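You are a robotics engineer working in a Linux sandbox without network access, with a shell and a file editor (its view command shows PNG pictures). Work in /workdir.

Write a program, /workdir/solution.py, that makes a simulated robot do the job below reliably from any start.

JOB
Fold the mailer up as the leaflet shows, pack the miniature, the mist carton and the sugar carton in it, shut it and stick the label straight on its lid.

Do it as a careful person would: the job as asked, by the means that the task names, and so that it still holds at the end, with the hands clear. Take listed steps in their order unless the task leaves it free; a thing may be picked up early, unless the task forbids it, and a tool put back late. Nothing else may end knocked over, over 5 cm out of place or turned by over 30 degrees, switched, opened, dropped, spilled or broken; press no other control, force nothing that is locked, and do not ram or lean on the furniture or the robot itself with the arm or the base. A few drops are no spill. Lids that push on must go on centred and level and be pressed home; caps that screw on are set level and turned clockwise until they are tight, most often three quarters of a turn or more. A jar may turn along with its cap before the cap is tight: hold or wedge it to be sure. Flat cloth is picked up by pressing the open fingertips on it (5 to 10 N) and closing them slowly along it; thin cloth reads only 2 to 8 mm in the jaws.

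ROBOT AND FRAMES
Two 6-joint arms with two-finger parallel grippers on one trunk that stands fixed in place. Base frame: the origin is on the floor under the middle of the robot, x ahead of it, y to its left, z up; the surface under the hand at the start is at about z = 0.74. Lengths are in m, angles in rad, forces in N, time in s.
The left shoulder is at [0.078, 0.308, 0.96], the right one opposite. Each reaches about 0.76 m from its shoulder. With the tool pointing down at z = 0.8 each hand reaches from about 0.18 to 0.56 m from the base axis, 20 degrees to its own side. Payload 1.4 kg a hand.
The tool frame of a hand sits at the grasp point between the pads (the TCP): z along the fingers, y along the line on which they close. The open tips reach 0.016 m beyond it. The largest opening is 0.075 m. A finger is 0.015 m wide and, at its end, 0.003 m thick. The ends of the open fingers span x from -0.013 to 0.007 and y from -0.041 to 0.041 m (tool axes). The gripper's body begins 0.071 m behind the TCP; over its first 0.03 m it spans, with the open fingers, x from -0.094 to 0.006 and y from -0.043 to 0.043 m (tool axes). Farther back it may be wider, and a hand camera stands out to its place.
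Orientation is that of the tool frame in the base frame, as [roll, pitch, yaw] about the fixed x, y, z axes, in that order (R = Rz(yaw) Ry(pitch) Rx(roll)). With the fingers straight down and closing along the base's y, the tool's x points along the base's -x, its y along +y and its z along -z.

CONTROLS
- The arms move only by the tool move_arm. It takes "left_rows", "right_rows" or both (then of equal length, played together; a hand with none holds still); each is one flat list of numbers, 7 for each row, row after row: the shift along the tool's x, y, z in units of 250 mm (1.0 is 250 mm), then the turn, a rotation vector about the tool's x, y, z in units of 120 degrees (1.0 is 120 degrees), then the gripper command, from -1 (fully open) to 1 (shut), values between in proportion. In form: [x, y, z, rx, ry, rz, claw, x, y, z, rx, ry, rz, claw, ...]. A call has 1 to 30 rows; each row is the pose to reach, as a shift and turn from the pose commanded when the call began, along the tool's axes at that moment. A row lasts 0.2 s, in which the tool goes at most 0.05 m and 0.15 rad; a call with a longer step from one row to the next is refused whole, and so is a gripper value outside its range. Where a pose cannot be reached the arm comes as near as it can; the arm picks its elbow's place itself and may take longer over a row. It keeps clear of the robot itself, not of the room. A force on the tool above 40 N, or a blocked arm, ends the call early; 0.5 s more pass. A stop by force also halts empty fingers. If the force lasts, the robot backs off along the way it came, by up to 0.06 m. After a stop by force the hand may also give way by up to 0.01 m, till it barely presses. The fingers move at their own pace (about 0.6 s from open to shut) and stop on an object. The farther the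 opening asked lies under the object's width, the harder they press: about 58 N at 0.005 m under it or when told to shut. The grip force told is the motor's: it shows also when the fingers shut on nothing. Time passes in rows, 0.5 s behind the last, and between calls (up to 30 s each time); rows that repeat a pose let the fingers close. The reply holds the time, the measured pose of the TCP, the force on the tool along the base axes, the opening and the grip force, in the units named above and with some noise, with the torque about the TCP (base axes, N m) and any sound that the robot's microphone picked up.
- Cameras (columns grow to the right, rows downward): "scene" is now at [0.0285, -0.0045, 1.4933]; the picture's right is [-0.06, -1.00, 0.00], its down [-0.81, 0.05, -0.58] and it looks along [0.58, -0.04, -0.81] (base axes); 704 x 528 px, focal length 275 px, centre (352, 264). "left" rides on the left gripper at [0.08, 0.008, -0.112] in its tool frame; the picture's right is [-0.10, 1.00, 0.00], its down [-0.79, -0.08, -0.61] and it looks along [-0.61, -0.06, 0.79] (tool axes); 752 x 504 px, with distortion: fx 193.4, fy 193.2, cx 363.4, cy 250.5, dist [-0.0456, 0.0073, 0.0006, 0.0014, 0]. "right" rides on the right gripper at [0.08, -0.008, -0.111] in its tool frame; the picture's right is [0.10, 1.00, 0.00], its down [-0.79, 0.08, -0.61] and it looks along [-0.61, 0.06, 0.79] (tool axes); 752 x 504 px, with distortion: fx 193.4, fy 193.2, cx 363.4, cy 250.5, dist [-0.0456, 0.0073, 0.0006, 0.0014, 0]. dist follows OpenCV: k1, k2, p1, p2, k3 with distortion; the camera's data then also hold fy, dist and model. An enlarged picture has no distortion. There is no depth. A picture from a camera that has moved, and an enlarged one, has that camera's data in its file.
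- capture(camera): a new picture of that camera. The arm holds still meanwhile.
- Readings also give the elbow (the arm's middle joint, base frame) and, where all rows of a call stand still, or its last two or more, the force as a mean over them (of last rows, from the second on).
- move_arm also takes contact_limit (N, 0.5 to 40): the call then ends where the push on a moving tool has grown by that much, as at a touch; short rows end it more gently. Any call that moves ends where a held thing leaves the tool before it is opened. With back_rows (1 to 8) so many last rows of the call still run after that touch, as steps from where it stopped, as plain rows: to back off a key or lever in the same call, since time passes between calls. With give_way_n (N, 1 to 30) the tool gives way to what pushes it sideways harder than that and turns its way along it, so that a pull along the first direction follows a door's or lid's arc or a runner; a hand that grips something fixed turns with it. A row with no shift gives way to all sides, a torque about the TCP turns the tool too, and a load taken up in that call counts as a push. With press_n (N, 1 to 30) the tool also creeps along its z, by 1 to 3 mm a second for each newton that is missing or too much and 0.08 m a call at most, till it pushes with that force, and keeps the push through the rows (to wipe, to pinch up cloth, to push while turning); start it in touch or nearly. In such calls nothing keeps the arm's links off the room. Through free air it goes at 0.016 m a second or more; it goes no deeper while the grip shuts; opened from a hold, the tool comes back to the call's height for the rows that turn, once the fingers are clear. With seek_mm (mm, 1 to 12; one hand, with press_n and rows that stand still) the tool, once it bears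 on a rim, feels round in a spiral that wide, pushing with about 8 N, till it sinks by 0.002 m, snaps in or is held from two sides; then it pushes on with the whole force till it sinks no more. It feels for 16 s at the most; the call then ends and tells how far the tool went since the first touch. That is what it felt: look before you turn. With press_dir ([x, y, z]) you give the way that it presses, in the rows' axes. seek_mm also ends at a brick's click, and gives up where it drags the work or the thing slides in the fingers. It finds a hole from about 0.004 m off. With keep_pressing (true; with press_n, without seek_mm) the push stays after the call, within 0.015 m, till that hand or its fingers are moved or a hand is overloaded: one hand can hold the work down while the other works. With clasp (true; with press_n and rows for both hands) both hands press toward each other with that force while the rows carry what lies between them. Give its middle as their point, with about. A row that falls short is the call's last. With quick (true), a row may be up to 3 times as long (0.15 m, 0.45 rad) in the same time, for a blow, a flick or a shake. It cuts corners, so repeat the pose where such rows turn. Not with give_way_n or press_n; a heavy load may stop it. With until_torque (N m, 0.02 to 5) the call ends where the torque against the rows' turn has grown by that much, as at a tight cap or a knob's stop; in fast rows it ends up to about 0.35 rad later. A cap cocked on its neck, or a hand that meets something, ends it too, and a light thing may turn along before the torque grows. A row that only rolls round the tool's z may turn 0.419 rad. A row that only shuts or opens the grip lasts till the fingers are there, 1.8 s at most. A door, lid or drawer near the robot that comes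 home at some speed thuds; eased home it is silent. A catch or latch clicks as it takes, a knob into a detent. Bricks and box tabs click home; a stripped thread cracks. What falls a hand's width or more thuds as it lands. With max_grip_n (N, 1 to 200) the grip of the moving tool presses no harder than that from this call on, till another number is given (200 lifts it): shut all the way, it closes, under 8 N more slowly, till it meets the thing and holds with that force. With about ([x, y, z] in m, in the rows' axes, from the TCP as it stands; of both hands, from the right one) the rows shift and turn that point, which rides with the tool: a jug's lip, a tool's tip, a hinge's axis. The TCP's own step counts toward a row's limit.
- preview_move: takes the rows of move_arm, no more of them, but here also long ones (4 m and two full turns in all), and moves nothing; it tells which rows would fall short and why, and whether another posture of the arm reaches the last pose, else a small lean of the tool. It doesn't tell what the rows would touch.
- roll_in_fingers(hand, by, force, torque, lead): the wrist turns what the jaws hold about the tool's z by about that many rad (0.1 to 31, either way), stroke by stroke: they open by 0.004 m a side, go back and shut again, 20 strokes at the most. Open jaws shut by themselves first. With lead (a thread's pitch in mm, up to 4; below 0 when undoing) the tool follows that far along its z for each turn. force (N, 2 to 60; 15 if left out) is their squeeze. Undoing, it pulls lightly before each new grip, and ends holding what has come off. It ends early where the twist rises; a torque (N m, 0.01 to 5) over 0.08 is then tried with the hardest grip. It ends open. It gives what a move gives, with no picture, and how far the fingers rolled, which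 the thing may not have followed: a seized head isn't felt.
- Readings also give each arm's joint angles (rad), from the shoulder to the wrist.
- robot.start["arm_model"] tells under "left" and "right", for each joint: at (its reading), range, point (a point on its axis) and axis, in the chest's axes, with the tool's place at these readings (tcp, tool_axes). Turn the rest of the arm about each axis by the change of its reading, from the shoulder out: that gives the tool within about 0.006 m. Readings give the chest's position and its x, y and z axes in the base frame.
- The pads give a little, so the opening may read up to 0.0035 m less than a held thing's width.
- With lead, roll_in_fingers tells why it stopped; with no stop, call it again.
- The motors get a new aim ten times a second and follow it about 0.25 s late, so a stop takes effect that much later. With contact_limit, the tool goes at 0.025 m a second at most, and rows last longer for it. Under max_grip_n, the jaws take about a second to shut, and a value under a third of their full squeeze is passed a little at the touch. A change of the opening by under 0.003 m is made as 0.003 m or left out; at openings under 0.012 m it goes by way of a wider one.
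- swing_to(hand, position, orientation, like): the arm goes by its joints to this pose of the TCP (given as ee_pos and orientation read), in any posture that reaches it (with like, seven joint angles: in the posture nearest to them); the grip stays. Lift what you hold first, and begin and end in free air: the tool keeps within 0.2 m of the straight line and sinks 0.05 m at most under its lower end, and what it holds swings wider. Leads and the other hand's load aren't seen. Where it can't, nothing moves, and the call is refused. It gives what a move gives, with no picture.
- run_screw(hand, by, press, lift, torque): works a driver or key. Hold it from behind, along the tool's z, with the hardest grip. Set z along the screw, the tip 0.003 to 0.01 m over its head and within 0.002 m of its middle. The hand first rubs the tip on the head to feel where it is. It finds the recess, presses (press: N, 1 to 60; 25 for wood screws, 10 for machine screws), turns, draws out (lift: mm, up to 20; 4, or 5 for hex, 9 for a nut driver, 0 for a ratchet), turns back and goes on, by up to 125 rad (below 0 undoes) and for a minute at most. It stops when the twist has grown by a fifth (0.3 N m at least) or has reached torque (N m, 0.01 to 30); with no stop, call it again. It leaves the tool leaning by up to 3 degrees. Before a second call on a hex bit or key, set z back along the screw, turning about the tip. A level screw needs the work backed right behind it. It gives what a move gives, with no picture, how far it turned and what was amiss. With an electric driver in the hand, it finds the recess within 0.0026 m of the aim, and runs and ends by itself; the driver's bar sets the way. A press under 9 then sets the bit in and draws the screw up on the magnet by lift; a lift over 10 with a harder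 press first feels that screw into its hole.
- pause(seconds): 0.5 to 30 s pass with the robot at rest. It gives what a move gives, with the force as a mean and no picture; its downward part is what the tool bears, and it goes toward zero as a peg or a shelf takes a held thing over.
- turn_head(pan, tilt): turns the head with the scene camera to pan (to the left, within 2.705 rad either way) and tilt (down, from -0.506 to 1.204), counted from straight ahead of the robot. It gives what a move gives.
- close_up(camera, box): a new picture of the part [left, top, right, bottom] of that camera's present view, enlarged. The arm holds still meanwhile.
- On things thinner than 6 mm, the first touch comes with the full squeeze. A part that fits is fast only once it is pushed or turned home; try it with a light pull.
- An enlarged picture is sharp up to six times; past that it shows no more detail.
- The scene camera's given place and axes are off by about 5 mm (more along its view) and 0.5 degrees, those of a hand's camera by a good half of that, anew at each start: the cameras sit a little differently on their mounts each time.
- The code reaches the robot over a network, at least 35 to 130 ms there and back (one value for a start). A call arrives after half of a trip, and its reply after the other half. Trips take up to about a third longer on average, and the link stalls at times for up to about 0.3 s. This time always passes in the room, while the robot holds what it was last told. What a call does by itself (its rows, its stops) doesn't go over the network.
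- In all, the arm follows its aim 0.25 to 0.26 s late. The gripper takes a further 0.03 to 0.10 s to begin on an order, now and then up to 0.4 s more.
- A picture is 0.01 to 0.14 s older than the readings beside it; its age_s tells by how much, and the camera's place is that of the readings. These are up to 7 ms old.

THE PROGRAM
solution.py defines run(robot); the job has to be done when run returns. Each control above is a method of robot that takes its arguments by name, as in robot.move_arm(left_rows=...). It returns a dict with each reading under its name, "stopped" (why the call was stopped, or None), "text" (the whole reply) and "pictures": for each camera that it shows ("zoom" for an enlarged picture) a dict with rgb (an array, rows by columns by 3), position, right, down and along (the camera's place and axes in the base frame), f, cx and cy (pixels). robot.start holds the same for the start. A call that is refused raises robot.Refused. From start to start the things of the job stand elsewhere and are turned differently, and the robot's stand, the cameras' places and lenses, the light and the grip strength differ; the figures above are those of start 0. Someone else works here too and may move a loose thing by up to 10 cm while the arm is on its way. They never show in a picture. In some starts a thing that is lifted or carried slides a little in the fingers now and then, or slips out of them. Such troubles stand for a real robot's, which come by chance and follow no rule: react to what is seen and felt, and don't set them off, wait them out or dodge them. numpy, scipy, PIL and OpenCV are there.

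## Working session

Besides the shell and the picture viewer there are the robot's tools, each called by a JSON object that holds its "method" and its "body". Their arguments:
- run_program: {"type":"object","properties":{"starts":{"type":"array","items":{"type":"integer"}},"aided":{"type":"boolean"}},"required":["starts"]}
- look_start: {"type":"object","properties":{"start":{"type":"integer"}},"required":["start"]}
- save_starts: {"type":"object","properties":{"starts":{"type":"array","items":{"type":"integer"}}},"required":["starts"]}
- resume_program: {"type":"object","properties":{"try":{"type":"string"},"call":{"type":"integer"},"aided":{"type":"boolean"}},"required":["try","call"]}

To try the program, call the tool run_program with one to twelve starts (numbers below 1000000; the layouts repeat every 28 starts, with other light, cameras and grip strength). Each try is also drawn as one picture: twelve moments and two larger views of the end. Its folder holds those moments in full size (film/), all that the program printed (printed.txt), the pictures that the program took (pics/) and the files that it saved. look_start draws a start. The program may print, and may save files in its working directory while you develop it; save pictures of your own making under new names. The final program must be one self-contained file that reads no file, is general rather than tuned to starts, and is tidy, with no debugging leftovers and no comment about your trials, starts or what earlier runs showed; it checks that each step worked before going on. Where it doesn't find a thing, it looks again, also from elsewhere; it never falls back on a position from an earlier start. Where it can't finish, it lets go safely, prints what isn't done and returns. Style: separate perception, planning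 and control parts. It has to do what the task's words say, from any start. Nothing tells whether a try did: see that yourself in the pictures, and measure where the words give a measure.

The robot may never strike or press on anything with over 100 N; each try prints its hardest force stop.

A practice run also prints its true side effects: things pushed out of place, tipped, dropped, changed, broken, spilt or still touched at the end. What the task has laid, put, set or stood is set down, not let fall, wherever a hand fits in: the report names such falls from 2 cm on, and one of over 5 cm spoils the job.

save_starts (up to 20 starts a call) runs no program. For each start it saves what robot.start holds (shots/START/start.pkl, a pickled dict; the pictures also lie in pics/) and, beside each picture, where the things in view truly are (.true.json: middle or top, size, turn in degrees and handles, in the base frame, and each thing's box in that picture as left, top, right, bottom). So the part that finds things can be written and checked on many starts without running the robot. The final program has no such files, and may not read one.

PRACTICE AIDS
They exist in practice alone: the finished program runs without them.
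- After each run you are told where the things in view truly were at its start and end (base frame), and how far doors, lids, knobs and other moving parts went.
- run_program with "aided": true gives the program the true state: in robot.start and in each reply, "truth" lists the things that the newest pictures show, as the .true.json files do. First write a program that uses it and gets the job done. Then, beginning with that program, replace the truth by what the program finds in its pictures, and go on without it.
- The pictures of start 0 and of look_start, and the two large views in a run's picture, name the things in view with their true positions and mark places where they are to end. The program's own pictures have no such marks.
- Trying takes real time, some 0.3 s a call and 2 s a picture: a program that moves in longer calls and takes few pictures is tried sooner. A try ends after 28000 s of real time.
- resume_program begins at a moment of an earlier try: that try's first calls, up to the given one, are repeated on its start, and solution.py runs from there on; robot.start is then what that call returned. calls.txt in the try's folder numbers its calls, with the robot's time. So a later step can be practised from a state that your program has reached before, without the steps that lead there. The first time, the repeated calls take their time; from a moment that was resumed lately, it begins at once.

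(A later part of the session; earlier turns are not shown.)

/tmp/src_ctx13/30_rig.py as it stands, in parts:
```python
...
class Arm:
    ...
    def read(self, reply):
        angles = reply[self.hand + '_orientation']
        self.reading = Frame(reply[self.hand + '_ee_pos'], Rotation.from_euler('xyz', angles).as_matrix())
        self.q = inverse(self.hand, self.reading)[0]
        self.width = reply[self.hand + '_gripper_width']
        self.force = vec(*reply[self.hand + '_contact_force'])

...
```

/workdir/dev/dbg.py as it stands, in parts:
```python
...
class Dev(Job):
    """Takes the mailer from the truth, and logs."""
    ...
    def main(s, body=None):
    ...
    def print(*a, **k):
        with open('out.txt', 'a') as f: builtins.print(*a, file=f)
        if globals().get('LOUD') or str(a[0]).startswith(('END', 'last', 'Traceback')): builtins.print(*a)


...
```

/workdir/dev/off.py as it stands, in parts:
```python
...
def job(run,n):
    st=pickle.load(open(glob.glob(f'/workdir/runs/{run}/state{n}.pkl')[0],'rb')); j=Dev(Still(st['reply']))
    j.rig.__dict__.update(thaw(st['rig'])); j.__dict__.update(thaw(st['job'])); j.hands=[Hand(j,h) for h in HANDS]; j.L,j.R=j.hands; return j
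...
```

```bash
cd /workdir && cat src/32_hand.py; grep -n "^def \|^[A-Z_]* =" src/40_fold.py src/20_poses.py; sed -n '/^def slide/,/^def [a-ln-z]/p' src/40_fold.py
```

```text
class Hand:
    """One hand at work. It takes the right hand's poses in the mailer's frame, or its own in a given frame."""

    def __init__(self, job, name, frame=None):
        self.job, self.name, self.frame, self.rig, self.arm = job, name, frame, job.rig, job.rig.arms[name]

    def within(self, frame):
        return Hand(self.job, self.name, frame)

    def placed(self, aim):
        return aim.carried(self.frame) if self.frame else aim.of(self.name).carried(self.job.box.frame)

    @property
    def side(self):
        """The letter that ends the names of the panels on its side."""
        return self.name[0].upper()

    @property
    def aim(self):
        if self.frame:
            return self.arm.aim.carried(self.frame.inverse())
        return self.arm.aim.carried(self.job.box.frame.inverse()).of(self.name)

    @property
    def clicks(self):
        return self.rig.clicks

    @property
    def lag(self):
        return self.arm.lag

    def holds(self, width):
        """Whether the jaws have stopped on a thing of that width (mm)."""
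        return abs(1000 * self.arm.width - width + 1) < 5

    def go(self, *aims, speed=0.12, **options):
        self.rig.move(speed, options, **{self.name: [self.placed(aim) for aim in aims]})

    def reach(self, aim):
        """Go to an aim in free air by a way that touches nothing."""
        self.rig.move(0.2, **{self.name: self.job.obstacles(self.name).route(self.arm.aim.eased, self.placed(aim))})

    def follow(self, aims, most, speed=0.05):
        """Go from aim to aim against what resists, pushing along the way by up to most (N) harder than planned."""
        extra, last = 0., self.arm.aim
        for aim in map(self.placed, aims):
            way, last = unit(aim.tips - last.tips), aim
            for _ in range(3):
                self.rig.move(speed, **{self.name: [aim.pushing(aim.push + extra * way)]})
                extra = np.clip(extra + 0.8 * self.arm.lacking @ way, -1., most)
                self.job.trace(self, extra, way)  # DEV
                if self.arm.lag @ way < 0.005 or extra == most:
                    break

    def feel(self, touch):
        """Touch the table, and correct the arm's model for the height that the fingertip finds."""
        self.go(touch.shifted(0.005 * UP))
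        self.go(touch.pushing(-4 * UP), speed=0.03)
        self.job.note(f'felt {self.arm.lag[2] * 1000:.1f}')
        self.arm.shift(np.clip(self.arm.lag[2], -0.004, 0.004))
        self.go(touch.shifted(0.003 * UP), speed=0.04)

    def settle(self):
        self.rig.settle(self.name)

    def wait(self, seconds):
        self.rig.take(self.rig.robot.pause(seconds=seconds))

    def park(self):
        rest = parked(self.arm.model)
        if np.linalg.norm(self.arm.aim.tips - rest.tips) > 0.02:
            self.within(Frame()).reach(rest.opened(0) if self.name in self.job.held else rest)

    def hover(self, aim):
        """Reach an aim just short of the mailer, and make sure that it is still there."""
        for _ in range(3):
            self.reach(aim)
            self.job.observe()
            if np.linalg.norm(self.aim.tips - aim.tips) < 0.008:
                return
        raise Trouble('the mailer does not stay in its place')

    def press(self, touch, force):
        """Hold the mailer down."""
        self.hover(touch.shifted(0.02 * UP))
        self.go(touch.shifted(0.008 * UP), touch, touch.pushing(-force * UP), speed=0.04)
        self.rig.brace = self.name

    def lift_off(self):
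        self.rig.brace = None
        self.go(self.aim.eased, self.aim.eased.shifted(0.02 * UP), speed=0.06)


class StandIn(Hand):
    """Notes the aims that a motion asks of a hand instead of taking them."""

    def __init__(self, job, name):
        self.job, self.name, self.rig, self.aims = job, name, self, []

    @property
    def aim(self):
        return self.aims[-1]

    @property
    def clicks(self):
        return len(self.aims)

    def holds(self, width):
        return True

    def go(self, *aims, **options):
        self.aims += aims

    def follow(self, aims, most, speed=None):
        self.aims += aims

    def idle(self, *arguments):
        """Nothing to note."""

    reach = hover = feel = go
    lag = np.zeros(3)
    settle = wait = park = idle


class Rehearsal:
    """Goes through a step's motions without the robot to find the room that they take."""

    def __init__(self, job, step, box):
        self.box, self.skew, self.held = box, job.skew, {}
        hands = [StandIn(self, hand) for hand in HANDS]
        step.motions(*hands)
        aims = {hand.name: [aim.of(hand.name) for aim in hand.aims] for hand in hands}
        self.demands = Demands(aims, box, isinstance(step, Packing), job.models, job.table)

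    def observe(self, **expected):
        self.box = self.box.folded(**expected)

    def back_angle(self):
        return self.box.angles['back']

    def lies_flat(self, panel):
        return False

    def label_offset(self, expected):
        return None
    def note(self, *a, **k): pass  # DEV
    def keep(self, *a, **k): pass  # DEV
src/40_fold.py:7:RAISED = 22.   # from this angle on, a finger surely gets under a panel
src/40_fold.py:8:ATTEMPTS = 4
src/40_fold.py:11:def lift_edge(hand, panel, ear):
src/40_fold.py:32:def swing_over(hand, panel, first, last, most):
src/40_fold.py:49:def fold_back_ear(hand, holder):
src/40_fold.py:56:def tilt_front_wall(hand):
src/40_fold.py:76:def fold_front_wall(hand, holder):
src/40_fold.py:85:def fold_front_ear(hand, holder):
src/40_fold.py:98:def hold_front_wall(hand):
src/40_fold.py:104:def raise_back_wall(hand, angle):
src/40_fold.py:123:def release_ear(hand):
src/40_fold.py:129:def bend_lid_back(hand):
src/40_fold.py:137:def stand_side_up(hand, holder, lift):
src/40_fold.py:158:def roll_side(hand, holder):
src/40_fold.py:180:def leave_side(hand):
src/40_fold.py:186:def seat_side(hand):
src/40_fold.py:192:def fold_first_side(hand, holder):
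src/40_fold.py:218:def fold_second_side(hand, holder):
src/40_fold.py:237:def grip_box(hand):
src/40_fold.py:244:def release_box(hand):
src/40_fold.py:249:def fold_wing(hand, holder):
src/40_fold.py:265:def fold_flap(hand, holder):
src/40_fold.py:280:def hold_by_side(hand):
src/40_fold.py:299:def shut_lid(hand, holder):
src/40_fold.py:325:def move_by_wall(job, target):
src/40_fold.py:342:def slide(job, target):
src/20_poses.py:51:def steps(first, last, step):
src/20_poses.py:56:def pose(at, lean=(0, 0), camera=90, width=0., push=(0, 0, 0), finger=None):
src/20_poses.py:68:def on(panel, point, **angles):
src/20_poses.py:73:def turning(panel, first, last):
src/20_poses.py:102:FRONT_EAR_EDGE = Sweep((90, -76), OUT, 42, 50, (8, 0), 90, 40)
src/20_poses.py:103:BACK_EAR_EDGE = Sweep((90, 76), OUT, 42, 50, (8, 0), 90, 40)
src/20_poses.py:104:BACK_EAR = Sweep((90, 76), OUT, 42, 50, (28, 0), 90, 30)
src/20_poses.py:105:FRONT_WALL = Sweep((45, -46.5), -BACK, 66.5, 170, (25, 30), 0, 30)
src/20_poses.py:108:def under_front_ear(x, z, width):
src/20_poses.py:112:def on_front_ear(angle, width=0, up=0, wall=90):
src/20_poses.py:116:def on_front_wall(z=42, width=0, down=0, y=-46.5):
src/20_poses.py:120:def on_box_front(width=0, up=0, down=0):
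src/20_poses.py:124:def on_back_ear(wall, lean, width=0, up=0, down=0):
src/20_poses.py:129:def against_lid(angle, clear=0):
src/20_poses.py:133:def under_side(x, z):
src/20_poses.py:137:def behind_side(angle):
src/20_poses.py:143:def over_side(angle):
src/20_poses.py:152:def inside_side(z, out, down=0.):
src/20_poses.py:157:def astride_side(width, z=14, push=(0, 0, 0), y=-5):
src/20_poses.py:161:def behind_wing(angle, lid, clear=0., press=1.):
src/20_poses.py:169:def on_flap(angle, lid, width=0., clear=0., skew=0.):
src/20_poses.py:175:def on_side_top(x, up=0, down=0):
src/20_poses.py:179:def over_flap(lid, flap, clear=0., width=72):
src/20_poses.py:188:def on_lid(lid, lean, width, force, back=0.):
src/20_poses.py:194:def fingertip(place, lean=(0, 0), camera=90):
src/20_poses.py:199:def round_carton(size, lean, width, up=0.):
src/20_poses.py:204:def at_label(y, z, tilt, width, skew):
src/20_poses.py:209:def on_shut_lid(x, y, up=0., down=0.):
src/20_poses.py:213:def touches(box):
def slide(job, target):
    """Drag the mailer toward another place with both hands pressing on it."""
    here, path = job.box.frame, slide_path(job.box, target, job.table)
    grip, count = slide_grip({hand: job.obstacles(hand) for hand in HANDS}, touches(job.box), path)
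    for hand in job.hands:
        hand.hover(grip[hand.name].of(hand.name).shifted(0.02 * UP))
    if np.linalg.norm(job.box.frame.p - here.p) < 0.008:
        plans = {}
        for hand, touch in grip.items():
            aims = [touch.carried(path[k]) for k in range(count)]
            drags = [DRAG * (b.tips - a.tips) / max(np.linalg.norm(b.tips - a.tips), 0.003) for a, b in zip(aims, aims[1:])]
            plans[hand] = [aims[0].shifted(0.006 * UP), aims[0], aims[0].pushing(-WEIGHT * UP), aims[0].pushing(drags[0] - WEIGHT * UP)]
            plans[hand] += [aim.pushing(drag - WEIGHT * UP) for aim, drag in zip(aims[1:], drags)]
        job.rig.move(0.04, **{hand: plan[:3] for hand, plan in plans.items()})
        job.rig.move(0.025, **{hand: plan[3:] for hand, plan in plans.items()})
        arms = job.rig.arms
        for _ in range(2):
            job.rig.move(0.025, **{hand: [arm.aim.pushing(arm.aim.push + np.clip(arm.lacking, -2, 2) * (1, 1, 0))] for hand, arm in arms.items()})
        job.box = Mailer(path[count - 1], job.box.angles)
        job.rig.move(0.06, **{hand: [arm.aim.pushing(-WEIGHT * UP), arm.aim.eased, arm.aim.eased.shifted(0.025 * UP)] for hand, arm in arms.items()})
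        job.note(f'slid {count}/{len(path.p)} to {job.box.frame.p[:2].round(3)} {job.box.frame.yaw:.0f}')
```

```bash
cd /workdir && sed -n 1,95p src/20_poses.py; sed -n '/^def round_carton/,/^def /p' src/20_poses.py; sed -n '/^class ArmModel/,$p' src/00_head.py; cat dev/off.py; cat dev/dbg.py
```

```text
# ----------------------------------------------------------------------------------------------
# Planning: poses. All are written for the right hand in the mailer's frame (mm, degrees); the
# left hand takes their mirror image.
# ----------------------------------------------------------------------------------------------

class Aim:
    """A tool frame to be reached, the jaws' opening there and the force to put on what it touches."""

    def __init__(self, frame, width, push=(0, 0, 0)):
        self.frame, self.width, self.push = frame, width, np.array(push, float)

    @property
    def tips(self):
        return self.frame(vec(0, 0, TIP))

    def toward(self, other, s):
        a, b = self.frame, other.frame
        frame = Frame(a.p + s * (b.p - a.p), a.R @ rotv(s * logv(a.R.T @ b.R)))
        return Aim(frame, self.width + s * (other.width - self.width), self.push + s * (other.push - self.push))

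    def carried(self, frame):
        return Aim(frame @ self.frame, self.width, frame.R @ self.push)

    def pushing(self, push):
        return Aim(self.frame, self.width, push)

    def shifted(self, shift):
        return Aim(Frame(self.frame.p + shift, self.frame.R), self.width, self.push)

    def tilted(self, degrees):
        """Turned about the x axis through the fingertips."""
        return self.carried(Frame(self.tips, rx(degrees)) @ Frame(-self.tips)).pushing(self.push)

    @property
    def eased(self):
        return Aim(self.frame, self.width)

    def opened(self, width):
        return Aim(self.frame, width / 1000, self.push)

    def of(self, hand):
        """The same for either hand: the left one takes the mirror image."""
        if hand == 'right':
            return self
        flip = vec(-1, 1, 1)
        return Aim(Frame(flip * self.frame.p, flip[:, None] * self.frame.R * vec(1, -1, 1)), self.width, flip * self.push)


def steps(first, last, step):
    """Values from behind first up to last, about step apart."""
    return np.linspace(first, last, int(np.ceil(abs(last - first) / step)) + 1)[1:]


def pose(at, lean=(0, 0), camera=90, width=0., push=(0, 0, 0), finger=None):
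    """Fingertips at a place, pointing down with a lean (inward, backward).

    camera: where the hand's camera stands, from outward (0) over the front (90) to inward (180).
    finger: if given, the place is that of the fingertip which lies this way."""
    z = unit([-np.tan(np.radians(lean[0])), np.tan(np.radians(lean[1])), -1])
    y = unit(np.cross(z, [cos(camera), -sin(camera), 0]))
    R = np.array([np.cross(y, z), y, z]).T
    aside = 0 if finger is None else np.sign(y @ finger) * (width / 2 + 1.5) / 1000
    return Aim(Frame(mm(*at) - R @ vec(0, aside, TIP), R), width / 1000, push)


def on(panel, point, **angles):
    """Where a point of the flat blank gets to when creases are folded."""
    return Mailer(Frame(), angles).place(panel)(mm(*point)) * 1000


def turning(panel, first, last):
    """What carries a thing along with a wall from one angle to another."""
    return Mailer(Frame(), {panel: last}).place(panel) @ Mailer(Frame(), {panel: first}).place(panel).inverse()


class Sweep:
    """One open finger that takes a flat panel by its edge and swings it over its crease."""

    def __init__(self, crease, way, length, torque, lean, camera, width):
        self.crease, self.way, self.length, self.torque = vec(*crease, 1.5), way, length, torque
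        self.lean, self.camera, self.width = lean, camera, width
        self.tilt = abs(vec(*lean, 0) @ way)

    def depth(self, angle):
        """How far the fingertip can overlap the edge at that angle without touching the table."""
        return min(12., (self.length * sin(angle) - 2.2 - 6 * sin(sum(self.lean) - self.tilt)) / cos(self.tilt))

    def at(self, angle, overlap, squeeze=0., press=1., clear=0., up=0.):
        """The fingertip overlaps the edge, squeezes toward the crease (N) and pushes press times what the crease takes."""
        along, across = self.way * cos(angle) + UP * sin(angle), UP * cos(angle) - self.way * sin(angle)
        if angle + self.tilt < 90:
            shaft, face = self.way * sin(self.tilt) + UP * cos(self.tilt), self.way * cos(self.tilt) - UP * sin(self.tilt)
            lever, place = self.length, self.length * along - 1.5 * across - overlap * shaft + 1.5 * face
def round_carton(size, lean, width, up=0.):
    """The jaws across a carton, in its frame."""
    return pose((0, 0, max(1000 * size[2] - 10, 6) + up), (lean, 0), 0, width)


def at_label(y, z, tilt, width, skew):
class ArmModel:
    """Where the tool and its camera truly are, given the joint angles."""

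    # Standard deviations of: the arm's foot (shift, turn), five joint zeros, the camera's mount (shift, turn).
    SPREAD = vec(.012, .012, .006, .02, .02, .02, .02, .02, .04, .04, .05, .002, .002, .002, .004, .004, .004)

    def __init__(self, hand):
        self.hand = hand
        self.x = np.zeros(len(self.SPREAD))
        self.shyness = 0.   # the further distance from the robot's body that refused moves have taught it

    def foot(self, x):
        origin = shoulder(self.hand)
        return Frame(origin).nudged(x) @ Frame(-origin)

    def tool(self, q, x=None):
        x = self.x if x is None else x
        return self.foot(x) @ forward(self.hand, q + np.r_[0, x[6:11]])

    def camera(self, q, mount, x=None):
        x = self.x if x is None else x
        return self.tool(q, x) @ mount.nudged(x[11:])

    def solve(self, tool):
        q, room = inverse(self.hand, self.foot(self.x).inverse() @ tool)
        q = q - np.r_[0, self.x[6:11]]
        return q, np.minimum(room, joint_room(q))

    def wrist_motor(self, q, tool):
        """The middle of the motor that stands out from the wrist."""
        roll = SIDE[self.hand] * (q[..., 5:] + self.x[10])
        return tool.p - tool.R @ WRIST_TO_TCP - 0.085 * (np.cos(roll) * tool.R[..., 0] + np.sin(roll) * tool.R[..., 1])

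    def parts(self, q, width):
        """The arm's links and the pieces of its hand, each as points round a convex body."""
        tool, joints, _ = chain(self.hand, q + np.r_[0, self.x[6:11]])
        ends = [*joints[1:5], self.wrist_motor(q, tool)]
        links = [(np.linspace(a, b, 8)[:, None] + radius * BALL).reshape(-1, 3)
                 for a, b, radius in zip(ends, ends[1:], (0.04, 0.033, 0.03, 0.03))]
        foot = self.foot(self.x)
        return [foot(link) for link in links] + [foot(tool(piece)) for piece in hand_pieces(round(width * 500))]
import sys,os,glob,json,time
for f in sorted(glob.glob('/workdir/src/*.py'))+['/workdir/dev/dbg.py']: exec(compile(open(f).read(),f,'exec'))
sys.path.insert(0,'/workdir/dev')
from mont import mont
def lastrun(): return sorted(glob.glob('/workdir/runs/*'))[-1]
def bgr(v): return cv2.cvtColor(v.rgb,cv2.COLOR_RGB2BGR)
def loadview(png):
    j=json.load(open(png[:-4]+'.json')); j['rgb']=cv2.cvtColor(cv2.imread(png),cv2.COLOR_BGR2RGB); return View(j)
def truth(i):
    T={}
    for c in ['scene','right','left']:
        for t in json.load(open(f'/workdir/shots/{i}/pics/000_{c}.true.json'))['things']: T[t['name']]=t
    return T
def dots(im,uv,col=(0,0,255),r=1):
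    for u in np.atleast_2d(uv):
        if np.abs(u).max()<3000: cv2.circle(im,tuple(np.round(u*8).astype(int)),r*8,col,-1,cv2.LINE_AA,3)
def survey(s):
    D=pickle.load(open(f'/workdir/runs/062_start{s}/survey.pkl','rb')); D['v']={k:View(p) for k,p in D['pics'].items()}
    E=Frame(*D['eye'])
    for k,v in D['v'].items():
        if v.dist is None: v.frame=E@v.frame
    D['B']=Frame(*D['blank']); return D
SV=(0,4,6,11,13,15,16)
def unpack_view(d): return View({**d,'rgb':cv2.imdecode(np.frombuffer(d['png'],np.uint8),1)})
def log(run): return pickle.load(open(glob.glob(f'/workdir/runs/{run}*/log.pkl')[0],'rb'))
class Still:
    Refused=Exception
    def __init__(s,start): s.start=start
def job(run,n):
    st=pickle.load(open(glob.glob(f'/workdir/runs/{run}/state{n}.pkl')[0],'rb')); j=Dev(Still(st['reply']))
    j.rig.__dict__.update(thaw(st['rig'])); j.__dict__.update(thaw(st['job'])); j.hands=[Hand(j,h) for h in HANDS]; j.L,j.R=j.hands; return j
def log(run): return [e for f in sorted(glob.glob(f'/workdir/runs/{run}/log*.pkl')) for e in pickle.load(open(f,'rb'))]


import pickle, time, traceback
np.set_printoptions(precision=4, suppress=True, linewidth=170)
TRUE_NAME = {'front wall': 'front', 'back wall': 'back', 'lid': 'lid', 'tuck flap': 'flap'}
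for _s, _w in (('L', 'left'), ('R', 'right')):
    TRUE_NAME.update({f'{_w} front ear': 'front ear' + _s, f'{_w} back ear': 'back ear' + _s, f'{_w} outer wall': 'outer' + _s, f'{_w} wall top': 'top' + _s,
                      f'{_w} inner wall': 'inner' + _s, f'{_w} lid wing': 'wing' + _s})
SHORT = {n: {'front': 'F', 'back': 'B', 'lid': 'Lid', 'flap': 'Fl'}.get(n) or ''.join(w[0] for w in n[:-1].split()) + n[-1] for n in PANELS}


class Spy:
    """Counts calls and keeps the truth."""
    def __init__(self, robot):
        self.r = robot; self.start = robot.start; self.Refused = robot.Refused; self.n = 0; self.truth = {}
    def __getattr__(self, name):
        def call(**kw):
            rep = getattr(self.r, name)(**kw); self.n += 1
            if rep.get('stopped'): print(f'#{self.n} STOP', rep['stopped'][:110])
            heard = rep.get('text', '').partition('heard')[2].split('\n')[0]
            if heard and not globals().get('Fake'): print(f'#{self.n} heard{heard[:60]}')
            if rep.get('truth'): self.truth = {t['name'].replace('mailer ', ''): t for t in rep['truth']}
            return rep
        return call


def freeze(o):
    if isinstance(o, dict): return {k: freeze(v) for k, v in o.items()}
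    if isinstance(o, (list, tuple)): return type(o)(freeze(v) for v in o)
    if type(o).__name__ in ('Frame', 'Aim', 'Arm', 'ArmModel', 'Mailer', 'Block', 'Table', 'Cargo'): return {'__c': type(o).__name__, **freeze(o.__dict__)}
    return o
def thaw(o):
    if isinstance(o, dict):
        d = {k: thaw(v) for k, v in o.items() if k != '__c'}
        if '__c' in o: x = object.__new__(globals()[o['__c']]); x.__dict__.update(d); return Mailer(x.frame, x.angles) if o['__c'] == 'Mailer' else x
        return d
    if isinstance(o, (list, tuple)): return type(o)(thaw(v) for v in o)
    return o
def pack_view(v):
    return dict(png=cv2.imencode('.png', v.rgb)[1].tobytes(), position=v.frame.p, right=v.frame.R[:, 0], down=v.frame.R[:, 1], along=v.frame.R[:, 2], f=v.f[0], fy=v.f[1], cx=v.centre[0], cy=v.centre[1], dist=v.dist)


class Dev(Job):
    """Takes the mailer from the truth, and logs."""
    first, last, tries, verbose, C, step = 0, 99, 1, True, None, -1
    def __init__(s, robot):
        spy = Spy(robot); s.log = []; s.shown = {}; s.sticky = {}
        st = min(map(pickle.loads, STATES), key=lambda st: abs(st['reply']['t'] - robot.start['t']) + 100 * np.abs(vec(*st['reply']['left_ee_pos']) - robot.start['left_ee_pos']).sum()) if 'STATES' in globals() else None
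        if st: spy.n, spy.start = st['n'], st['reply']
        Job.__init__(s, spy)
        if st:
            s.rig.__dict__.update(thaw(st['rig'])); s.__dict__.update(thaw(st['job'])); s.hands = [Hand(s, h) for h in HANDS]; s.first = s.step; s.rig.look()
        s.L, s.R = s.hands
    def keep(s):
        st = dict(n=s.rig.robot.n, reply={k: v for k, v in s.rig.reply.items() if k not in ('pictures', 'truth')},
                  rig=freeze({k: v for k, v in s.rig.__dict__.items() if k not in ('robot', 'reply', 'overview')}),
                  job=freeze({k: v for k, v in s.__dict__.items() if k not in ('rig', 'hands', 'L', 'R', 'log', 'demands', 'first', 'last', 'tries', 'verbose')}))
        pickle.dump(st, open(f'state{s.rig.robot.n}.pkl', 'wb'))
    def true_box(s):
        T = s.rig.robot.truth; m = T.get('mailer')
        if m is None: return None, 0, 0
        F = flat(*m['centre'][:2], m['yaw'])
        if s.C is None: s.C = s.box.frame @ F.inverse()
        s.sticky.update({TRUE_NAME[k]: t['now'] for k, t in T.items() if 'now' in t})
        return Mailer(s.C @ F, s.sticky), m['tilt'], m['centre'][2] - 0.7415
    def shot(s, tag, v=None, prior=None):
        v = v or s.look(s.box.frame(mm(0, 50, 40)), 0.46); box, tilt, z = s.true_box()
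        s.log.append(dict(n=s.rig.robot.n, tag=tag, step=s.step, view=pack_view(v), tint=s.tint, true=freeze(box), tilt=tilt, prior=freeze(prior or s.box), seen=freeze(s.box), arms=freeze(s.rig.arms), T=s.rig.robot.truth, cartons=freeze(s.cartons), C=freeze(s.C)))
        return box, tilt, z
    def tell(s, box, tilt, z):
        if box is None: return 'no truth'
        d = s.box.frame.inverse() @ box.frame; out = ''
        for n, a in box.angles.items():
            if abs(a - s.shown.get(n, 0)) > 2.5: out += f'{SHORT[n]}={a:.0f} '; s.shown[n] = a
        if np.abs(d.p).max() > 0.0025 or abs(d.yaw) > 1.5 or tilt > 1: out += f'|{d.p[0] * 1000:.0f},{d.p[1] * 1000:.0f},{d.yaw:.0f}' + (f' t{tilt}' if tilt > 1 else '')
        return out
    def now(s, hand):
        a = hand.arm; r = lambda v: ','.join(f'{x:.0f}' for x in v); B = s.box.frame.R.T; m = vec(SIDE[hand.name] * -1, 1, 1)
        return f"{hand.name[0].upper()}(e {r(-m * (B @ a.lag) * 1000)} L {r(m * (B @ a.load))} w{a.width * 1000:.0f})"
    def note(s, tag, *hands):
        if tag is None: return
        if getattr(s, 'traced', ''): print('   lag/extra', s.traced); s.traced = ''
        if not hands: print(f'#{s.rig.robot.n}', tag)
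        elif s.verbose: print(f' {s.rig.robot.n + 1}', tag, *(s.now(h) for h in hands), s.tell(*s.shot(tag)))
    def evidence(s, size):
        if size > 0.5: print(f' {s.rig.robot.n} SEARCH')
        s.ev = Job.evidence(s, size); return s.ev
    def observe(s, doubts=(), **expected):
        prior = s.box.folded(**expected); view = Job.observe(s, doubts, **expected); mis = s.ev.mismatch(s.box); del s.ev
        box, tilt, z = s.shot('observe', view, prior); t = s.tell(box, tilt, z) if box else ''; d = prior.frame.inverse() @ s.box.frame
        fresh = [TRUE_NAME[k] for k, v in s.rig.robot.truth.items() if 'now' in v]
        seen = ' '.join(f'{SHORT[n]}~{a:.0f}' for n, a in s.box.angles.items() if n in doubts or (box and n in fresh and abs(a - box.angles[n]) > 10) or (not box and abs(a - prior.angles[n]) > 8))
        moved = f'moved {d.p[0] * 1000:.0f},{d.p[1] * 1000:.0f},{d.yaw:.0f}' if np.abs(d.p).max() > 0.005 or abs(d.yaw) > 3 else ''
        if t or seen or moved or mis > 0.06: print(f' {s.rig.robot.n} obs', *filter(None, (t, seen, moved, f'MIS {mis:.2f}' * int(mis > 0.06))))
        return view
    def begin(s, k):
        s.step = k
        if k > s.last: raise Trouble('enough')
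        s.keep(); print(f'== {k} {STEPS[k].name} state{s.rig.robot.n} t={s.rig.reply["t"]:.0f}')
    def trace(s, hand, extra, way): s.traced = getattr(s, 'traced', '') + f' {hand.arm.lag @ way * 1000:.0f}/{extra:.1f}'
    def main(s, body=None):
        try:
            if s.box is None: s.survey()
            (body or s.work)()
        except Trouble as e: print('END:', e)
        except Exception: print(traceback.format_exc())
        s.keep(); print('last state', s.rig.robot.n, 't', s.rig.reply['t'])
        for i in range(0, len(s.log), 50): pickle.dump(s.log[i:i + 50], open(f'log{i:04d}.pkl', 'wb'))


def WHY(o, *aims):
    for a in aims:
        q, room = o.model.solve(a.frame); body = np.vstack([*o.model.parts(q, a.width)[1:], a.frame(o.cargo)])
        print('   why', a.tips, 'q', q.round(2), 'room %.2f things %.3f table %.3f other %.3f z %.3f plat %.3f' % (room, o.things.query(body)[0].min(), o.table.clearance(body).min(), o.other_arm.query(body)[0].min(), body[:, 2].min() - TABLE, body_room(o.model, forward(o.model.hand, q), a.width)))


if 'sys' not in globals():
    import builtins
    def print(*a, **k):
        with open('out.txt', 'a') as f: builtins.print(*a, file=f)
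        if globals().get('LOUD') or str(a[0]).startswith(('END', 'last', 'Traceback')): builtins.print(*a)


def _park(self, park=Hand.park):
    if self.job.verbose and self.job.step >= 0 and np.linalg.norm(self.arm.aim.tips - self.job.box.frame.p) < 0.3:
        t = self.job.tell(*self.job.shot('park'))
        if t: print(f' {self.rig.robot.n} park', t)
    park(self)
Hand.park = _park


def _load(self):
    bent = (inverse(self.hand, self.command.frame)[0] - self.q) / FRICTION
    return np.linalg.lstsq(levers(self.hand, self.q) / (STIFFNESS * FRICTION)[:, None], bent, rcond=None)[0]
Arm.load = property(_load)
ArmModel.shyness = 0.
```

```bash
cd /workdir && cat dev/all.py dev/mk.sh dev/alldry.sh; cat > dev/m1.py <<'E'
def run(robot):
    Dev.last = 0
    Dev(robot).main()
E
sh dev/mk.sh dev/m1.py; cat > /tmp/lay.py <<'E'
exec(open('/workdir/dev/off.py').read())
seen={}
for d in sorted(glob.glob('/workdir/runs/0[78]*'))[::-1]:
    r=os.path.basename(d); L=int(r.split('start')[1].split('_')[0])%28
    fs=glob.glob(d+'/state*.pkl')
    if len(fs)<5: continue
    n=min(int(f.split('state')[-1][:-4]) for f in fs)
    if n>120: continue
    seen.setdefault(L,[]).append((r,n))
for L in sorted(seen):
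    r,n=seen[L][0]; j=job(r,n); t=j.table
    f=lambda F:f'{F.p[0]:.2f},{F.p[1]:.2f},{F.yaw:.0f}'
    print(L,r,len(seen[L]),f'front {t.front:.2f} left {t.left:.2f} far',np.interp([-.3,-.1,0,.1,.2,.4],t.ACROSS,t.far).round(2),'box',f(j.box.frame),'label',f(j.label),*[f(c.frame) for c in j.cartons.values()])
E
python3 /tmp/lay.py
```

```text
def run(robot):
    Dev(robot).main()
#!/bin/bash
# usage: mk.sh main.py [state.pkl ...]
cd /workdir; cat src/*.py dev/dbg.py $1 > solution.py; shift
if [ -n "$1" ]; then python3 -c "
import sys
print('\nSTATES =', repr([open(f,'rb').read() for f in sys.argv[1:]]))" "$@" >> solution.py; fi
python3 -m py_compile solution.py
cd /workdir
A="076_start17 076_start33 076_start7 076_start8 076_start10 076_start2 076_start31 076_start34 076_start37 076_start39 076_start40 076_start43"
B="083_start140 083_start141 083_start144 083_start153 083_start154 083_start159 083_start152 083_start145 083_start146 083_start151 083_start156 083_start158"
export OMP_NUM_THREADS=1 OPENBLAS_NUM_THREADS=1
python3 dev/dry.py $A > /tmp/d1.txt 2>&1 & python3 dev/dry.py $B > /tmp/d2.txt 2>&1; wait
cat /tmp/d1.txt /tmp/d2.txt | grep -v "places\|slid\|label (" | sed 's/ 0.74 *\]/]/; s/  */ /g' | tr '\n' ';' | sed 's/START/\n/g' | cut -c1-420
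0 083_start140 3 front 0.27 left 0.42 far [0.89 0.89 0.69 0.69 0.69 0.69] box 0.47,-0.20,-115 label 0.55,-0.48,-84 0.37,0.12,23 0.47,0.20,102 0.56,0.09,104
1 083_start141 4 front 0.28 left 0.56 far [0.91 0.9  0.9  0.83 0.67 0.67] box 0.47,0.02,-129 label 0.34,-0.43,-65 0.36,0.37,31 0.41,0.24,50 0.55,0.37,161
2 080_start58 3 front 0.28 left 0.57 far [0.89 0.9  0.9  0.77 0.68 0.68] box 0.40,-0.03,-120 label 0.48,-0.35,-84 0.43,0.41,20 0.43,0.26,49 0.57,0.29,130
3 080_start59 4 front 0.22 left 0.47 far [0.84 0.84 0.76 0.6  0.6  0.61] box 0.38,-0.10,-86 label 0.39,-0.47,-104 0.37,0.19,48 0.46,0.33,162 0.49,0.13,105
4 087_start144 4 front 0.32 left 0.53 far [0.94 0.94 0.82 0.71 0.7  0.69] box 0.42,-0.05,-95 label 0.55,-0.35,-90 0.46,0.32,152 0.56,0.16,81 0.59,0.31,29
5 087_start33 4 front 0.25 left 0.58 far [0.87 0.87 0.87 0.77 0.66 0.66] box 0.41,-0.04,-95 label 0.39,-0.37,-101 0.36,0.27,175 0.57,0.20,170 0.41,0.37,150
6 087_start174 5 front 0.22 left 0.63 far [0.84 0.85 0.85 0.76 0.59 0.58] box 0.39,0.01,-79 label 0.32,-0.31,-105 0.32,0.31,65 0.46,0.30,32 0.47,0.41,177
7 076_start7 3 front 0.27 left 0.50 far [0.9  0.89 0.68 0.63 0.63 0.64] box 0.38,-0.12,-82 label 0.42,-0.43,-62 0.47,0.24,125 0.54,0.09,145 0.37,0.38,6
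8 087_start8 4 front 0.22 left 0.48 far [0.84 0.84 0.77 0.62 0.62 0.63] box 0.33,-0.15,-113 label 0.48,-0.41,-77 0.34,0.33,33 0.53,-0.02,42 0.51,0.22,114
9 087_start177 4 front 0.32 left 0.53 far [0.94 0.94 0.94 0.73 0.73 0.73] box 0.41,-0.09,-96 label 0.49,-0.40,-69 0.37,0.37,94 0.53,0.11,110 0.62,0.23,145
10 080_start10 3 front 0.32 left 0.47 far [0.96 0.95 0.83 0.7  0.7  0.71] box 0.44,-0.14,-78 label 0.61,-0.45,-118 0.38,0.19,-74 0.49,0.09,129 0.58,0.22,57
11 087_start151 4 front 0.20 left 0.53 far [0.79 0.79 0.79 0.56 0.56 0.56] box 0.36,-0.05,57 label 0.27,-0.42,-56 0.25,0.25,112 0.35,0.17,123 0.37,0.29,51
12 083_start152 4 front 0.25 left 0.53 far [0.9  0.89 0.88 0.68 0.65 0.65] box 0.41,-0.01,-156 label 0.31,-0.43,-67 0.30,0.28,140 0.55,0.23,102 0.43,0.35,74
13 083_start153 2 front 0.32 left 0.59 far [0.95 0.94 0.94 0.93 0.74 0.74] box 0.53,-0.07,136 label 0.45,-0.35,-94 0.61,0.25,157 0.60,0.41,134 0.42,0.30,153
14 087_start154 3 front 0.27 left 0.48 far [0.9  0.9  0.85 0.67 0.68 0.68] box 0.39,-0.04,-101 label 0.55,-0.42,-62 0.35,0.26,169 0.54,0.13,30 0.47,0.28,71
15 080_start15 3 front 0.31 left 0.58 far [0.94 0.94 0.93 0.82 0.72 0.72] box 0.46,-0.03,-80 label 0.38,-0.37,-93 0.45,0.30,8 0.58,0.30,64 0.63,0.41,175
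16 087_start156 4 front 0.21 left 0.52 far [0.81 0.81 0.81 0.59 0.59 0.6 ] box 0.26,-0.07,-88 label 0.33,-0.42,-61 0.44,0.17,81 0.48,0.31,104 0.53,0.12,176
17 087_start17 3 front 0.20 left 0.53 far [0.79 0.79 0.76 0.56 0.55 0.54] box 0.29,-0.06,-95 label 0.30,-0.43,-81 0.42,0.21,65 0.29,0.26,171 0.22,0.13,97
18 087_start186 3 front 0.27 left 0.58 far [0.89 0.89 0.89 0.8  0.67 0.67] box 0.38,-0.03,-90 label 0.42,-0.38,-108 0.47,0.34,82 0.58,0.35,92 0.52,0.23,176
19 087_start187 3 front 0.26 left 0.48 far [0.88 0.88 0.74 0.65 0.65 0.66] box 0.44,-0.04,-133 label 0.43,-0.49,-77 0.36,0.16,99 0.42,0.28,41 0.48,0.19,4
```

{"method": "run_program", "body": {"starts": [288,291,297], "aided": true}}

```text
start 288: the program ran to its end; ended at 279 s after 239 calls; force stops 0; side effects: none; picture: runs/097_start288/film.png
truly, at the start (base frame, m): mailer middle [0.329, -0.158, 0.741], turned -113.0 degrees; miniature middle [0.333, 0.326, 0.75], turned -147.0 degrees; mailer inside top [0.333, -0.16, 0.743], turned -113.0 degrees; mist carton middle [0.526, -0.019, 0.748], turned 43.0 degrees; sugar carton middle [0.511, 0.215, 0.748], turned -66.0 degrees; label middle [0.478, -0.415, 0.815], turned -77.0 degrees; mailer back wall middle [0.403, -0.189, 0.741], turned to -0.0 degrees (shut 90.0, open 0.0); mailer right back ear middle [0.358, -0.29, 0.741], turned to 0.0 degrees (shut 90.0, open 0.0); mailer right outer wall middle [0.28, -0.275, 0.741], turned to -0.0 degrees (shut 90.0, open 0.0); mailer right lid wing middle [0.433, -0.317, 0.741], turned to 0.0 degrees (shut 90.0, open 0.0); mailer lid middle [0.475, -0.22, 0.741], turned to -0.0 degrees (shut 90.0, open 0.0); mailer right wall top middle [0.265, -0.309, 0.741], turned to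 -0.0 degrees (shut 90.0, open 0.0); mailer right front ear middle [0.214, -0.229, 0.741], turned to -0.0 degrees (shut 90.0, open 0.0); mailer front wall middle [0.256, -0.127, 0.741], turned to 0.0 degrees (shut 90.0, open 0.0); mailer right inner wall middle [0.251, -0.342, 0.741], turned to -0.0 degrees (shut 90.0, open 0.0); mailer left back ear middle [0.445, -0.087, 0.741], turned to 0.0 degrees (shut 90.0, open 0.0)
truly, at the end (base frame, m): mailer middle [0.375, -0.062, 0.742], turned -91.0 degrees; miniature middle [0.333, 0.326, 0.75], turned -147.0 degrees; mailer inside top [0.379, -0.062, 0.743], turned -91.0 degrees; mist carton middle [0.477, 0.345, 0.748], turned 90.0 degrees; sugar carton middle [0.511, 0.215, 0.748], turned -66.0 degrees; label middle [0.478, -0.415, 0.815], turned -77.0 degrees; label feeder middle [0.527, -0.404, 0.777], turned -77.0 degrees; mailer right inner wall middle [0.371, -0.261, 0.742], turned to 0.0 degrees (shut 90.0, open 0.0); mailer right wall top middle [0.372, -0.225, 0.742], turned to -0.1 degrees (shut 90.0, open 0.0); mailer right front ear middle [0.295, -0.17, 0.742], turned to 0.0 degrees (shut 90.0, open 0.0); mailer right outer wall middle [0.373, -0.189, 0.742], turned to 0.0 degrees (shut 90.0, open 0.0)
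truly, parts that move: mailer back wall turns from 90 (shut) to 0 (open) degrees: -0 at the start, -0 to -0 on the way, -0 at the end; mailer right back ear turns from 90 (shut) to 0 (open) degrees: 0 at the start, 0 to 0 on the way, 0 at the end; mailer right outer wall turns from 90 (shut) to 0 (open) degrees: -0 at the start, -0 to -0 on the way, 0 at the end; mailer right lid wing turns from 90 (shut) to 0 (open) degrees: 0 at the start, 0 to 0 on the way, 0 at the end; mailer lid turns from 90 (shut) to 0 (open) degrees: -0 at the start, -0 to -0 on the way, 0 at the end; mailer right wall top turns from 90 (shut) to 0 (open) degrees: -0 at the start, -0.1 to -0 on the way, -0.1 at the end; mailer right front ear turns from 90 (shut) to 0 (open) degrees: -0 at the start, -0 to -0 on the way, 0 at the end; mailer front wall turns from 90 (shut) to 0 (open) degrees: 0 at the start, 0 to 0 on the way, 0 at the end
END: enough
last state 239 t 279.3

start 291: the program ran to its end; ended at 132 s after 125 calls; force stops 0; side effects: none; picture: runs/097_start291/film.png
truly, at the start (base frame, m): mailer middle [0.357, -0.059, 0.741], turned 57.0 degrees; miniature middle [0.247, 0.242, 0.75], turned 112.0 degrees; mailer inside top [0.354, -0.057, 0.743], turned 57.0 degrees; mist carton middle [0.348, 0.162, 0.748], turned -57.0 degrees; sugar carton middle [0.371, 0.279, 0.748], turned -129.0 degrees; label middle [0.27, -0.424, 0.815], turned -57.0 degrees; mailer right lid wing middle [0.283, 0.116, 0.741], turned to 0.0 degrees (shut 90.0, open 0.0); mailer right back ear middle [0.352, 0.076, 0.741], turned to 0.0 degrees (shut 90.0, open 0.0); mailer right inner wall middle [0.466, 0.108, 0.741], turned to -0.0 degrees (shut 90.0, open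 0.0); mailer right wall top middle [0.447, 0.078, 0.741], turned to -0.0 degrees (shut 90.0, open 0.0); mailer right outer wall middle [0.426, 0.047, 0.741], turned to -0.0 degrees (shut 90.0, open 0.0); mailer left back ear middle [0.231, -0.109, 0.741], turned to 0.0 degrees (shut 90.0, open 0.0); mailer back wall middle [0.29, -0.015, 0.741], turned to -0.0 degrees (shut 90.0, open 0.0); mailer left lid wing middle [0.167, -0.063, 0.741], turned to 0.0 degrees (shut 90.0, open 0.0); mailer left outer wall middle [0.288, -0.166, 0.741], turned to -0.0 degrees (shut 90.0, open 0.0); mailer lid middle [0.224, 0.027, 0.741], turned to -0.0 degrees (shut 90.0, open 0.0)
truly, at the end (base frame, m): mailer middle [0.357, -0.059, 0.742], turned 57.0 degrees; miniature middle [0.247, 0.242, 0.75], turned 112.0 degrees; mailer inside top [0.354, -0.057, 0.743], turned 57.0 degrees; mist carton middle [0.288, 0.376, 0.748], turned -61.0 degrees; sugar carton middle [0.371, 0.279, 0.748], turned -129.0 degrees; label middle [0.27, -0.424, 0.815], turned -57.0 degrees; mailer right wall top middle [0.447, 0.078, 0.742], turned to -0.1 degrees (shut 90.0, open 0.0); mailer right inner wall middle [0.466, 0.108, 0.742], turned to 0.1 degrees (shut 90.0, open 0.0); mailer right lid wing middle [0.283, 0.116, 0.742], turned to -0.0 degrees (shut 90.0, open 0.0); mailer right outer wall middle [0.426, 0.047, 0.742], turned to 0.0 degrees (shut 90.0, open 0.0); mailer lid middle [0.224, 0.027, 0.742], turned to 0.0 degrees (shut 90.0, open 0.0); mailer right back ear middle [0.352, 0.076, 0.742], turned to 0.0 degrees (shut 90.0, open 0.0); mailer right front ear middle [0.483, -0.009, 0.742], turned to 0.0 degrees (shut 90.0, open 0.0); mailer tuck flap middle [0.162, 0.068, 0.742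], turned to 0.0 degrees (shut 90.0, open 0.0); mailer back wall middle [0.29, -0.015, 0.741], turned to -0.0 degrees (shut 90.0, open 0.0); mailer front wall middle [0.424, -0.103, 0.742], turned to -0.0 degrees (shut 90.0, open 0.0)
truly, parts that move: mailer right lid wing turns from 90 (shut) to 0 (open) degrees: 0 at the start, 0 to 0 on the way, -0 at the end; mailer right back ear turns from 90 (shut) to 0 (open) degrees: 0 at the start, 0 to 0 on the way, 0 at the end; mailer right inner wall turns from 90 (shut) to 0 (open) degrees: -0 at the start, -0 to 0.1 on the way, 0.1 at the end; mailer right wall top turns from 90 (shut) to 0 (open) degrees: -0 at the start, -0.1 to -0 on the way, -0.1 at the end; mailer right outer wall turns from 90 (shut) to 0 (open) degrees: -0 at the start, -0 to -0 on the way, 0 at the end; mailer left back ear turns from 90 (shut) to 0 (open) degrees: 0 at the start, 0 to 0 on the way, 0 at the end; mailer back wall turns from 90 (shut) to 0 (open) degrees: -0 at the start, -0 to -0 on the way, -0 at the end; mailer left lid wing turns from 90 (shut) to 0 (open) degrees: 0 at the start, 0 to 0 on the way, -0 at the end
END: the left hand finds no free way
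last state 125 t 131.9

start 297: the program ran to its end; ended at 184 s after 171 calls; force stops 0; side effects: none; picture: runs/097_start297/film.png
truly, at the start (base frame, m): mailer middle [0.29, -0.065, 0.741], turned -95.0 degrees; miniature middle [0.416, 0.206, 0.75], turned -114.0 degrees; mailer inside top [0.294, -0.065, 0.743], turned -95.0 degrees; mist carton middle [0.286, 0.259, 0.748], turned -9.0 degrees; sugar carton middle [0.22, 0.12, 0.748], turned 94.0 degrees; label middle [0.299, -0.44, 0.815], turned -81.0 degrees; mailer left wall top middle [0.304, 0.099, 0.741], turned to -0.0 degrees (shut 90.0, open 0.0); mailer left inner wall middle [0.307, 0.134, 0.741], turned to -0.0 degrees (shut 90.0, open 0.0); mailer left outer wall middle [0.301, 0.062, 0.741], turned to -0.0 degrees (shut 90.0, open 0.0); mailer right outer wall middle [0.279, -0.191, 0.741], turned to -0.0 degrees (shut 90.0, open 0.0); mailer right back ear middle [0.359, -0.181, 0.741], turned to 0.0 degrees (shut 90.0, open 0.0); mailer left back ear middle [0.378, 0.038, 0.741], turned to 0.0 degrees (shut 90.0, open 0.0); mailer back wall middle [0.37, -0.072, 0.741], turned to -0.0 degrees (shut 90.0, open 0.0); mailer right wall top middle [0.276, -0.228, 0.741], turned to -0.0 degrees (shut 90.0, open 0.0); mailer left front ear middle [0.222, 0.052, 0.741], turned to -0.0 degrees (shut 90.0, open 0.0); mailer right front ear middle [0.203, -0.168, 0.741], turned to -0.0 degrees (shut 90.0, open 0.0)
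truly, at the end (base frame, m): mailer middle [0.374, -0.109, 0.742], turned -83.0 degrees; miniature middle [0.416, 0.206, 0.75], turned -114.0 degrees; mailer inside top [0.378, -0.109, 0.743], turned -83.0 degrees; mist carton middle [0.286, 0.259, 0.748], turned -9.0 degrees; sugar carton middle [0.22, 0.12, 0.748], turned 94.0 degrees; label middle [0.299, -0.44, 0.815], turned -81.0 degrees; label feeder middle [0.348, -0.432, 0.777], turned -81.0 degrees; mailer right inner wall middle [0.396, -0.308, 0.742], turned to 0.0 degrees (shut 90.0, open 0.0); mailer right wall top middle [0.392, -0.272, 0.742], turned to -0.0 degrees (shut 90.0, open 0.0); mailer right front ear middle [0.308, -0.228, 0.742], turned to 0.0 degrees (shut 90.0, open 0.0); mailer right outer wall middle [0.388, -0.235, 0.742], turned to 0.0 degrees (shut 90.0, open 0.0)
truly, parts that move: mailer left wall top turns from 90 (shut) to 0 (open) degrees: -0 at the start, -0 to 0.1 on the way, 0.1 at the end; mailer left inner wall turns from 90 (shut) to 0 (open) degrees: -0 at the start, -0 to -0 on the way, -0 at the end; mailer left outer wall turns from 90 (shut) to 0 (open) degrees: -0 at the start, -0 to -0 on the way, -0 at the end; mailer right outer wall turns from 90 (shut) to 0 (open) degrees: -0 at the start, -0 to -0 on the way, 0 at the end; mailer right back ear turns from 90 (shut) to 0 (open) degrees: 0 at the start, 0 to 0 on the way, 0 at the end; mailer left back ear turns from 90 (shut) to 0 (open) degrees: 0 at the start, 0 to 164.4 on the way, 97.2 at the end; mailer back wall turns from 90 (shut) to 0 (open) degrees: -0 at the start, -0 to -0 on the way, -0 at the end; mailer right wall top turns from 90 (shut) to 0 (open) degrees: -0 at the start, -0 to -0 on the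 way, -0 at the end
END: enough
last state 171 t 183.9
```

```bash
cd /workdir && for s in 288 291 297; do echo "--- $s"; cut -c1-330 runs/097_start$s/out.txt; ls runs/097_start$s/*.pkl; done; echo; grep -h "take .*unseen\|take .*\[" runs/08[037]*/out.txt runs/076*/out.txt | awk '{print $NF, $0}' | grep -E "unseen|[0-9]{2,}\.[ \]]" | wc -l; grep -c "moved -\?[0-9][0-9]" runs/087*/out.txt
```

```text
--- 288
#34 calibrated left [0.5, 0.3, 0.5, 0.4, 0.4, 0.3, 0.4]
#63 calibrated right [0.3, 0.3, 0.3, 0.3, 0.3, 0.2, 0.4, 0.5, 0.3]
== 0 the left back ear state66 t=84
#66 places 378,-60,-90:0.0 378,-60,-90:0.0 378,-60,-90:0.0 378,-60,-90:0.2 403,-100,-80:0.0 403,-100,-80:0.0 415,-100,-110:0.1 378,-20,-90:0.1 378,-20,-90:0.1 378,-20,-90:0.1 378,-20,-90:0.0 378,-20,-90:0.1 415,-20,-90:0.0 415,-20,-90:0.0 415,-20,-90:0.2
#84 take mist carton lean 0 [-12.  10.   0.]
#112 aside mist carton [0.485 0.34  0.74 ] 90
#130 slid 14/14 to [ 0.378 -0.06 ] -90
 131 park |18,-1,-3
 134 park |18,-1,-3
 137 obs moved 19,-2,-3
#153 slid 5/5 to [ 0.378 -0.06 ] -90
 154 park |3,4,-1
 157 park |3,4,-1
#171 felt -4.3
 176 edge L(e -3,-0,2 L -7,-1,-4 w40) 
   lag/extra  5/1.2 0/1.4 3/2.0 -2/1.7
 185 lifted L(e -2,-2,1 L -7,-0,-1 w40) beL=34 
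 198 behind L(e -1,-3,-1 L -3,-0,-1 w29) beL=14 
   lag/extra  4/0.8 -1/0.6 -1/0.4 1/0.6 -4/0.0 -2/-0.2 1/-0.1 1/0.1 0/-0.1 -1/-0.3 -1/-0.8 2/-0.2 -2/-0.5
 225 over L(e 3,-3,-3 L -1,0,-3 w29) beL=168 
 231 park beL=100 
 239 obs beL~100
END: enough
last state 239 t 279.3
runs/097_start288/log0000.pkl
runs/097_start288/state239.pkl
runs/097_start288/state66.pkl
--- 291
#35 calibrated left [0.5, 0.2, 0.4, 0.5, 0.1, 0.1, 0.3, 0.8]
#64 calibrated right [0.7, 0.2, 0.4, 0.7, 0.3, 0.4, 0.4, 0.4, 0.4]
== 0 the left back ear state67 t=79
#67 places 378,-60,-80:0.1 403,-80,-90:0.0 403,-80,-90:0.0 403,-80,-90:0.0 403,-80,-90:0.0 403,-80,-90:0.5 428,40,-80:0.0 378,-0,-80:0.1 378,-0,-80:0.1 378,-0,-80:0.1 378,-0,-80:0.1 390,-0,-90:0.0 415,-20,-90:0.0 415,-20,-90:0.0 415,-20,-90:0.0
#71 take mist carton lean 0 [-0. -1.  0.]
#95 aside mist carton [0.29 0.37 0.74] 120
moving the mailer: left hand would fall short: row 2 (row 2: the arm would meet the robot's body; short by 0.006 m and 0.017 rad; no clear posture reaches the last pose from here; it does with the tool turned by [-0.209, 0.14, 0.0] rad about the base axes)
   why [0.2714 0.1102 0.7943] q [0.87 0.29 2.19 0.75 1.96 1.88] room 0.16 things 0.051 table 0.256 other 0.049 z 0.053 plat 0.019
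   why [0.2439 0.5057 0.9842] q [-0.78  0.16  1.57  1.41  1.57 -0.78] room 0.09 things 0.234 table 0.244 other 0.334 z 0.243 plat 0.137
the left back ear: the left hand finds no free way
   why [0.2714 0.1102 0.7943] q [0.87 0.29 2.19 0.75 1.96 1.88] room 0.16 things 0.051 table 0.256 other 0.049 z 0.053 plat 0.019
   why [0.2439 0.5057 0.9842] q [-0.78  0.16  1.57  1.41  1.57 -0.78] room 0.09 things 0.234 table 0.244 other 0.334 z 0.243 plat 0.137
END: the left hand finds no free way
last state 125 t 131.9
runs/097_start291/log0000.pkl
runs/097_start291/state125.pkl
runs/097_start291/state67.pkl
--- 297
#35 calibrated left [1.0, 0.3, 0.3, 0.5, 0.3, 0.3, 0.3, 1.0]
#64 calibrated right [0.3, 0.3, 0.3, 0.4, 0.3, 0.4, 0.4, 0.8, 0.4]
== 0 the left back ear state67 t=80
#67 places 378,-120,-80:0.1 403,-120,-90:0.0 403,-120,-90:0.0 390,-120,-80:0.0 390,-120,-80:0.0 390,-120,-80:0.3 403,40,-90:0.0 390,-0,-70:0.1 390,-0,-70:0.1 390,-0,-70:0.1 390,-0,-70:0.1 390,-0,-90:0.0 403,-40,-90:0.0 403,-40,-90:0.0 403,-40,-90:0.0
#85 slid 11/11 to [ 0.378 -0.12 ] -80
 86 park |-1,-3,-2
 89 park |-1,-3,-2
 92 obs moved -1,-4,-3
#103 felt 0.5
 108 edge L(e -4,-3,1 L -7,-0,-3 w40) 
   lag/extra  2/0.8 1/1.4 2/2.1 3/2.8
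 117 lifted L(e -1,-3,-4 L -6,-0,1 w40) beL=26 
 130 behind L(e -4,-1,3 L -3,-0,-1 w30) beL=16 
   lag/extra  -1/0.0 1/0.1 3/0.4 1/0.6 -4/0.2 -3/-0.0 -0/0.2 -1/-0.0 -1/-0.3 1/0.0 -2/-0.7 -0/-0.6 -0/-0.5
 157 over L(e 2,-1,-1 L -1,-0,-2 w30) beL=164 
 163 park beL=97 
 171 obs beL~96
END: enough
last state 171 t 183.9
runs/097_start297/log0000.pkl
runs/097_start297/state171.pkl
runs/097_start297/state67.pkl

0
runs/087_start144/out.txt:0
runs/087_start151/out.txt:1
runs/087_start154/out.txt:0
runs/087_start156/out.txt:0
runs/087_start17/out.txt:0
runs/087_start173/out.txt:0
runs/087_start174/out.txt:1
runs/087_start177/out.txt:0
runs/087_start186/out.txt:0
runs/087_start187/out.txt:0
runs/087_start33/out.txt:0
runs/087_start8/out.txt:1
```

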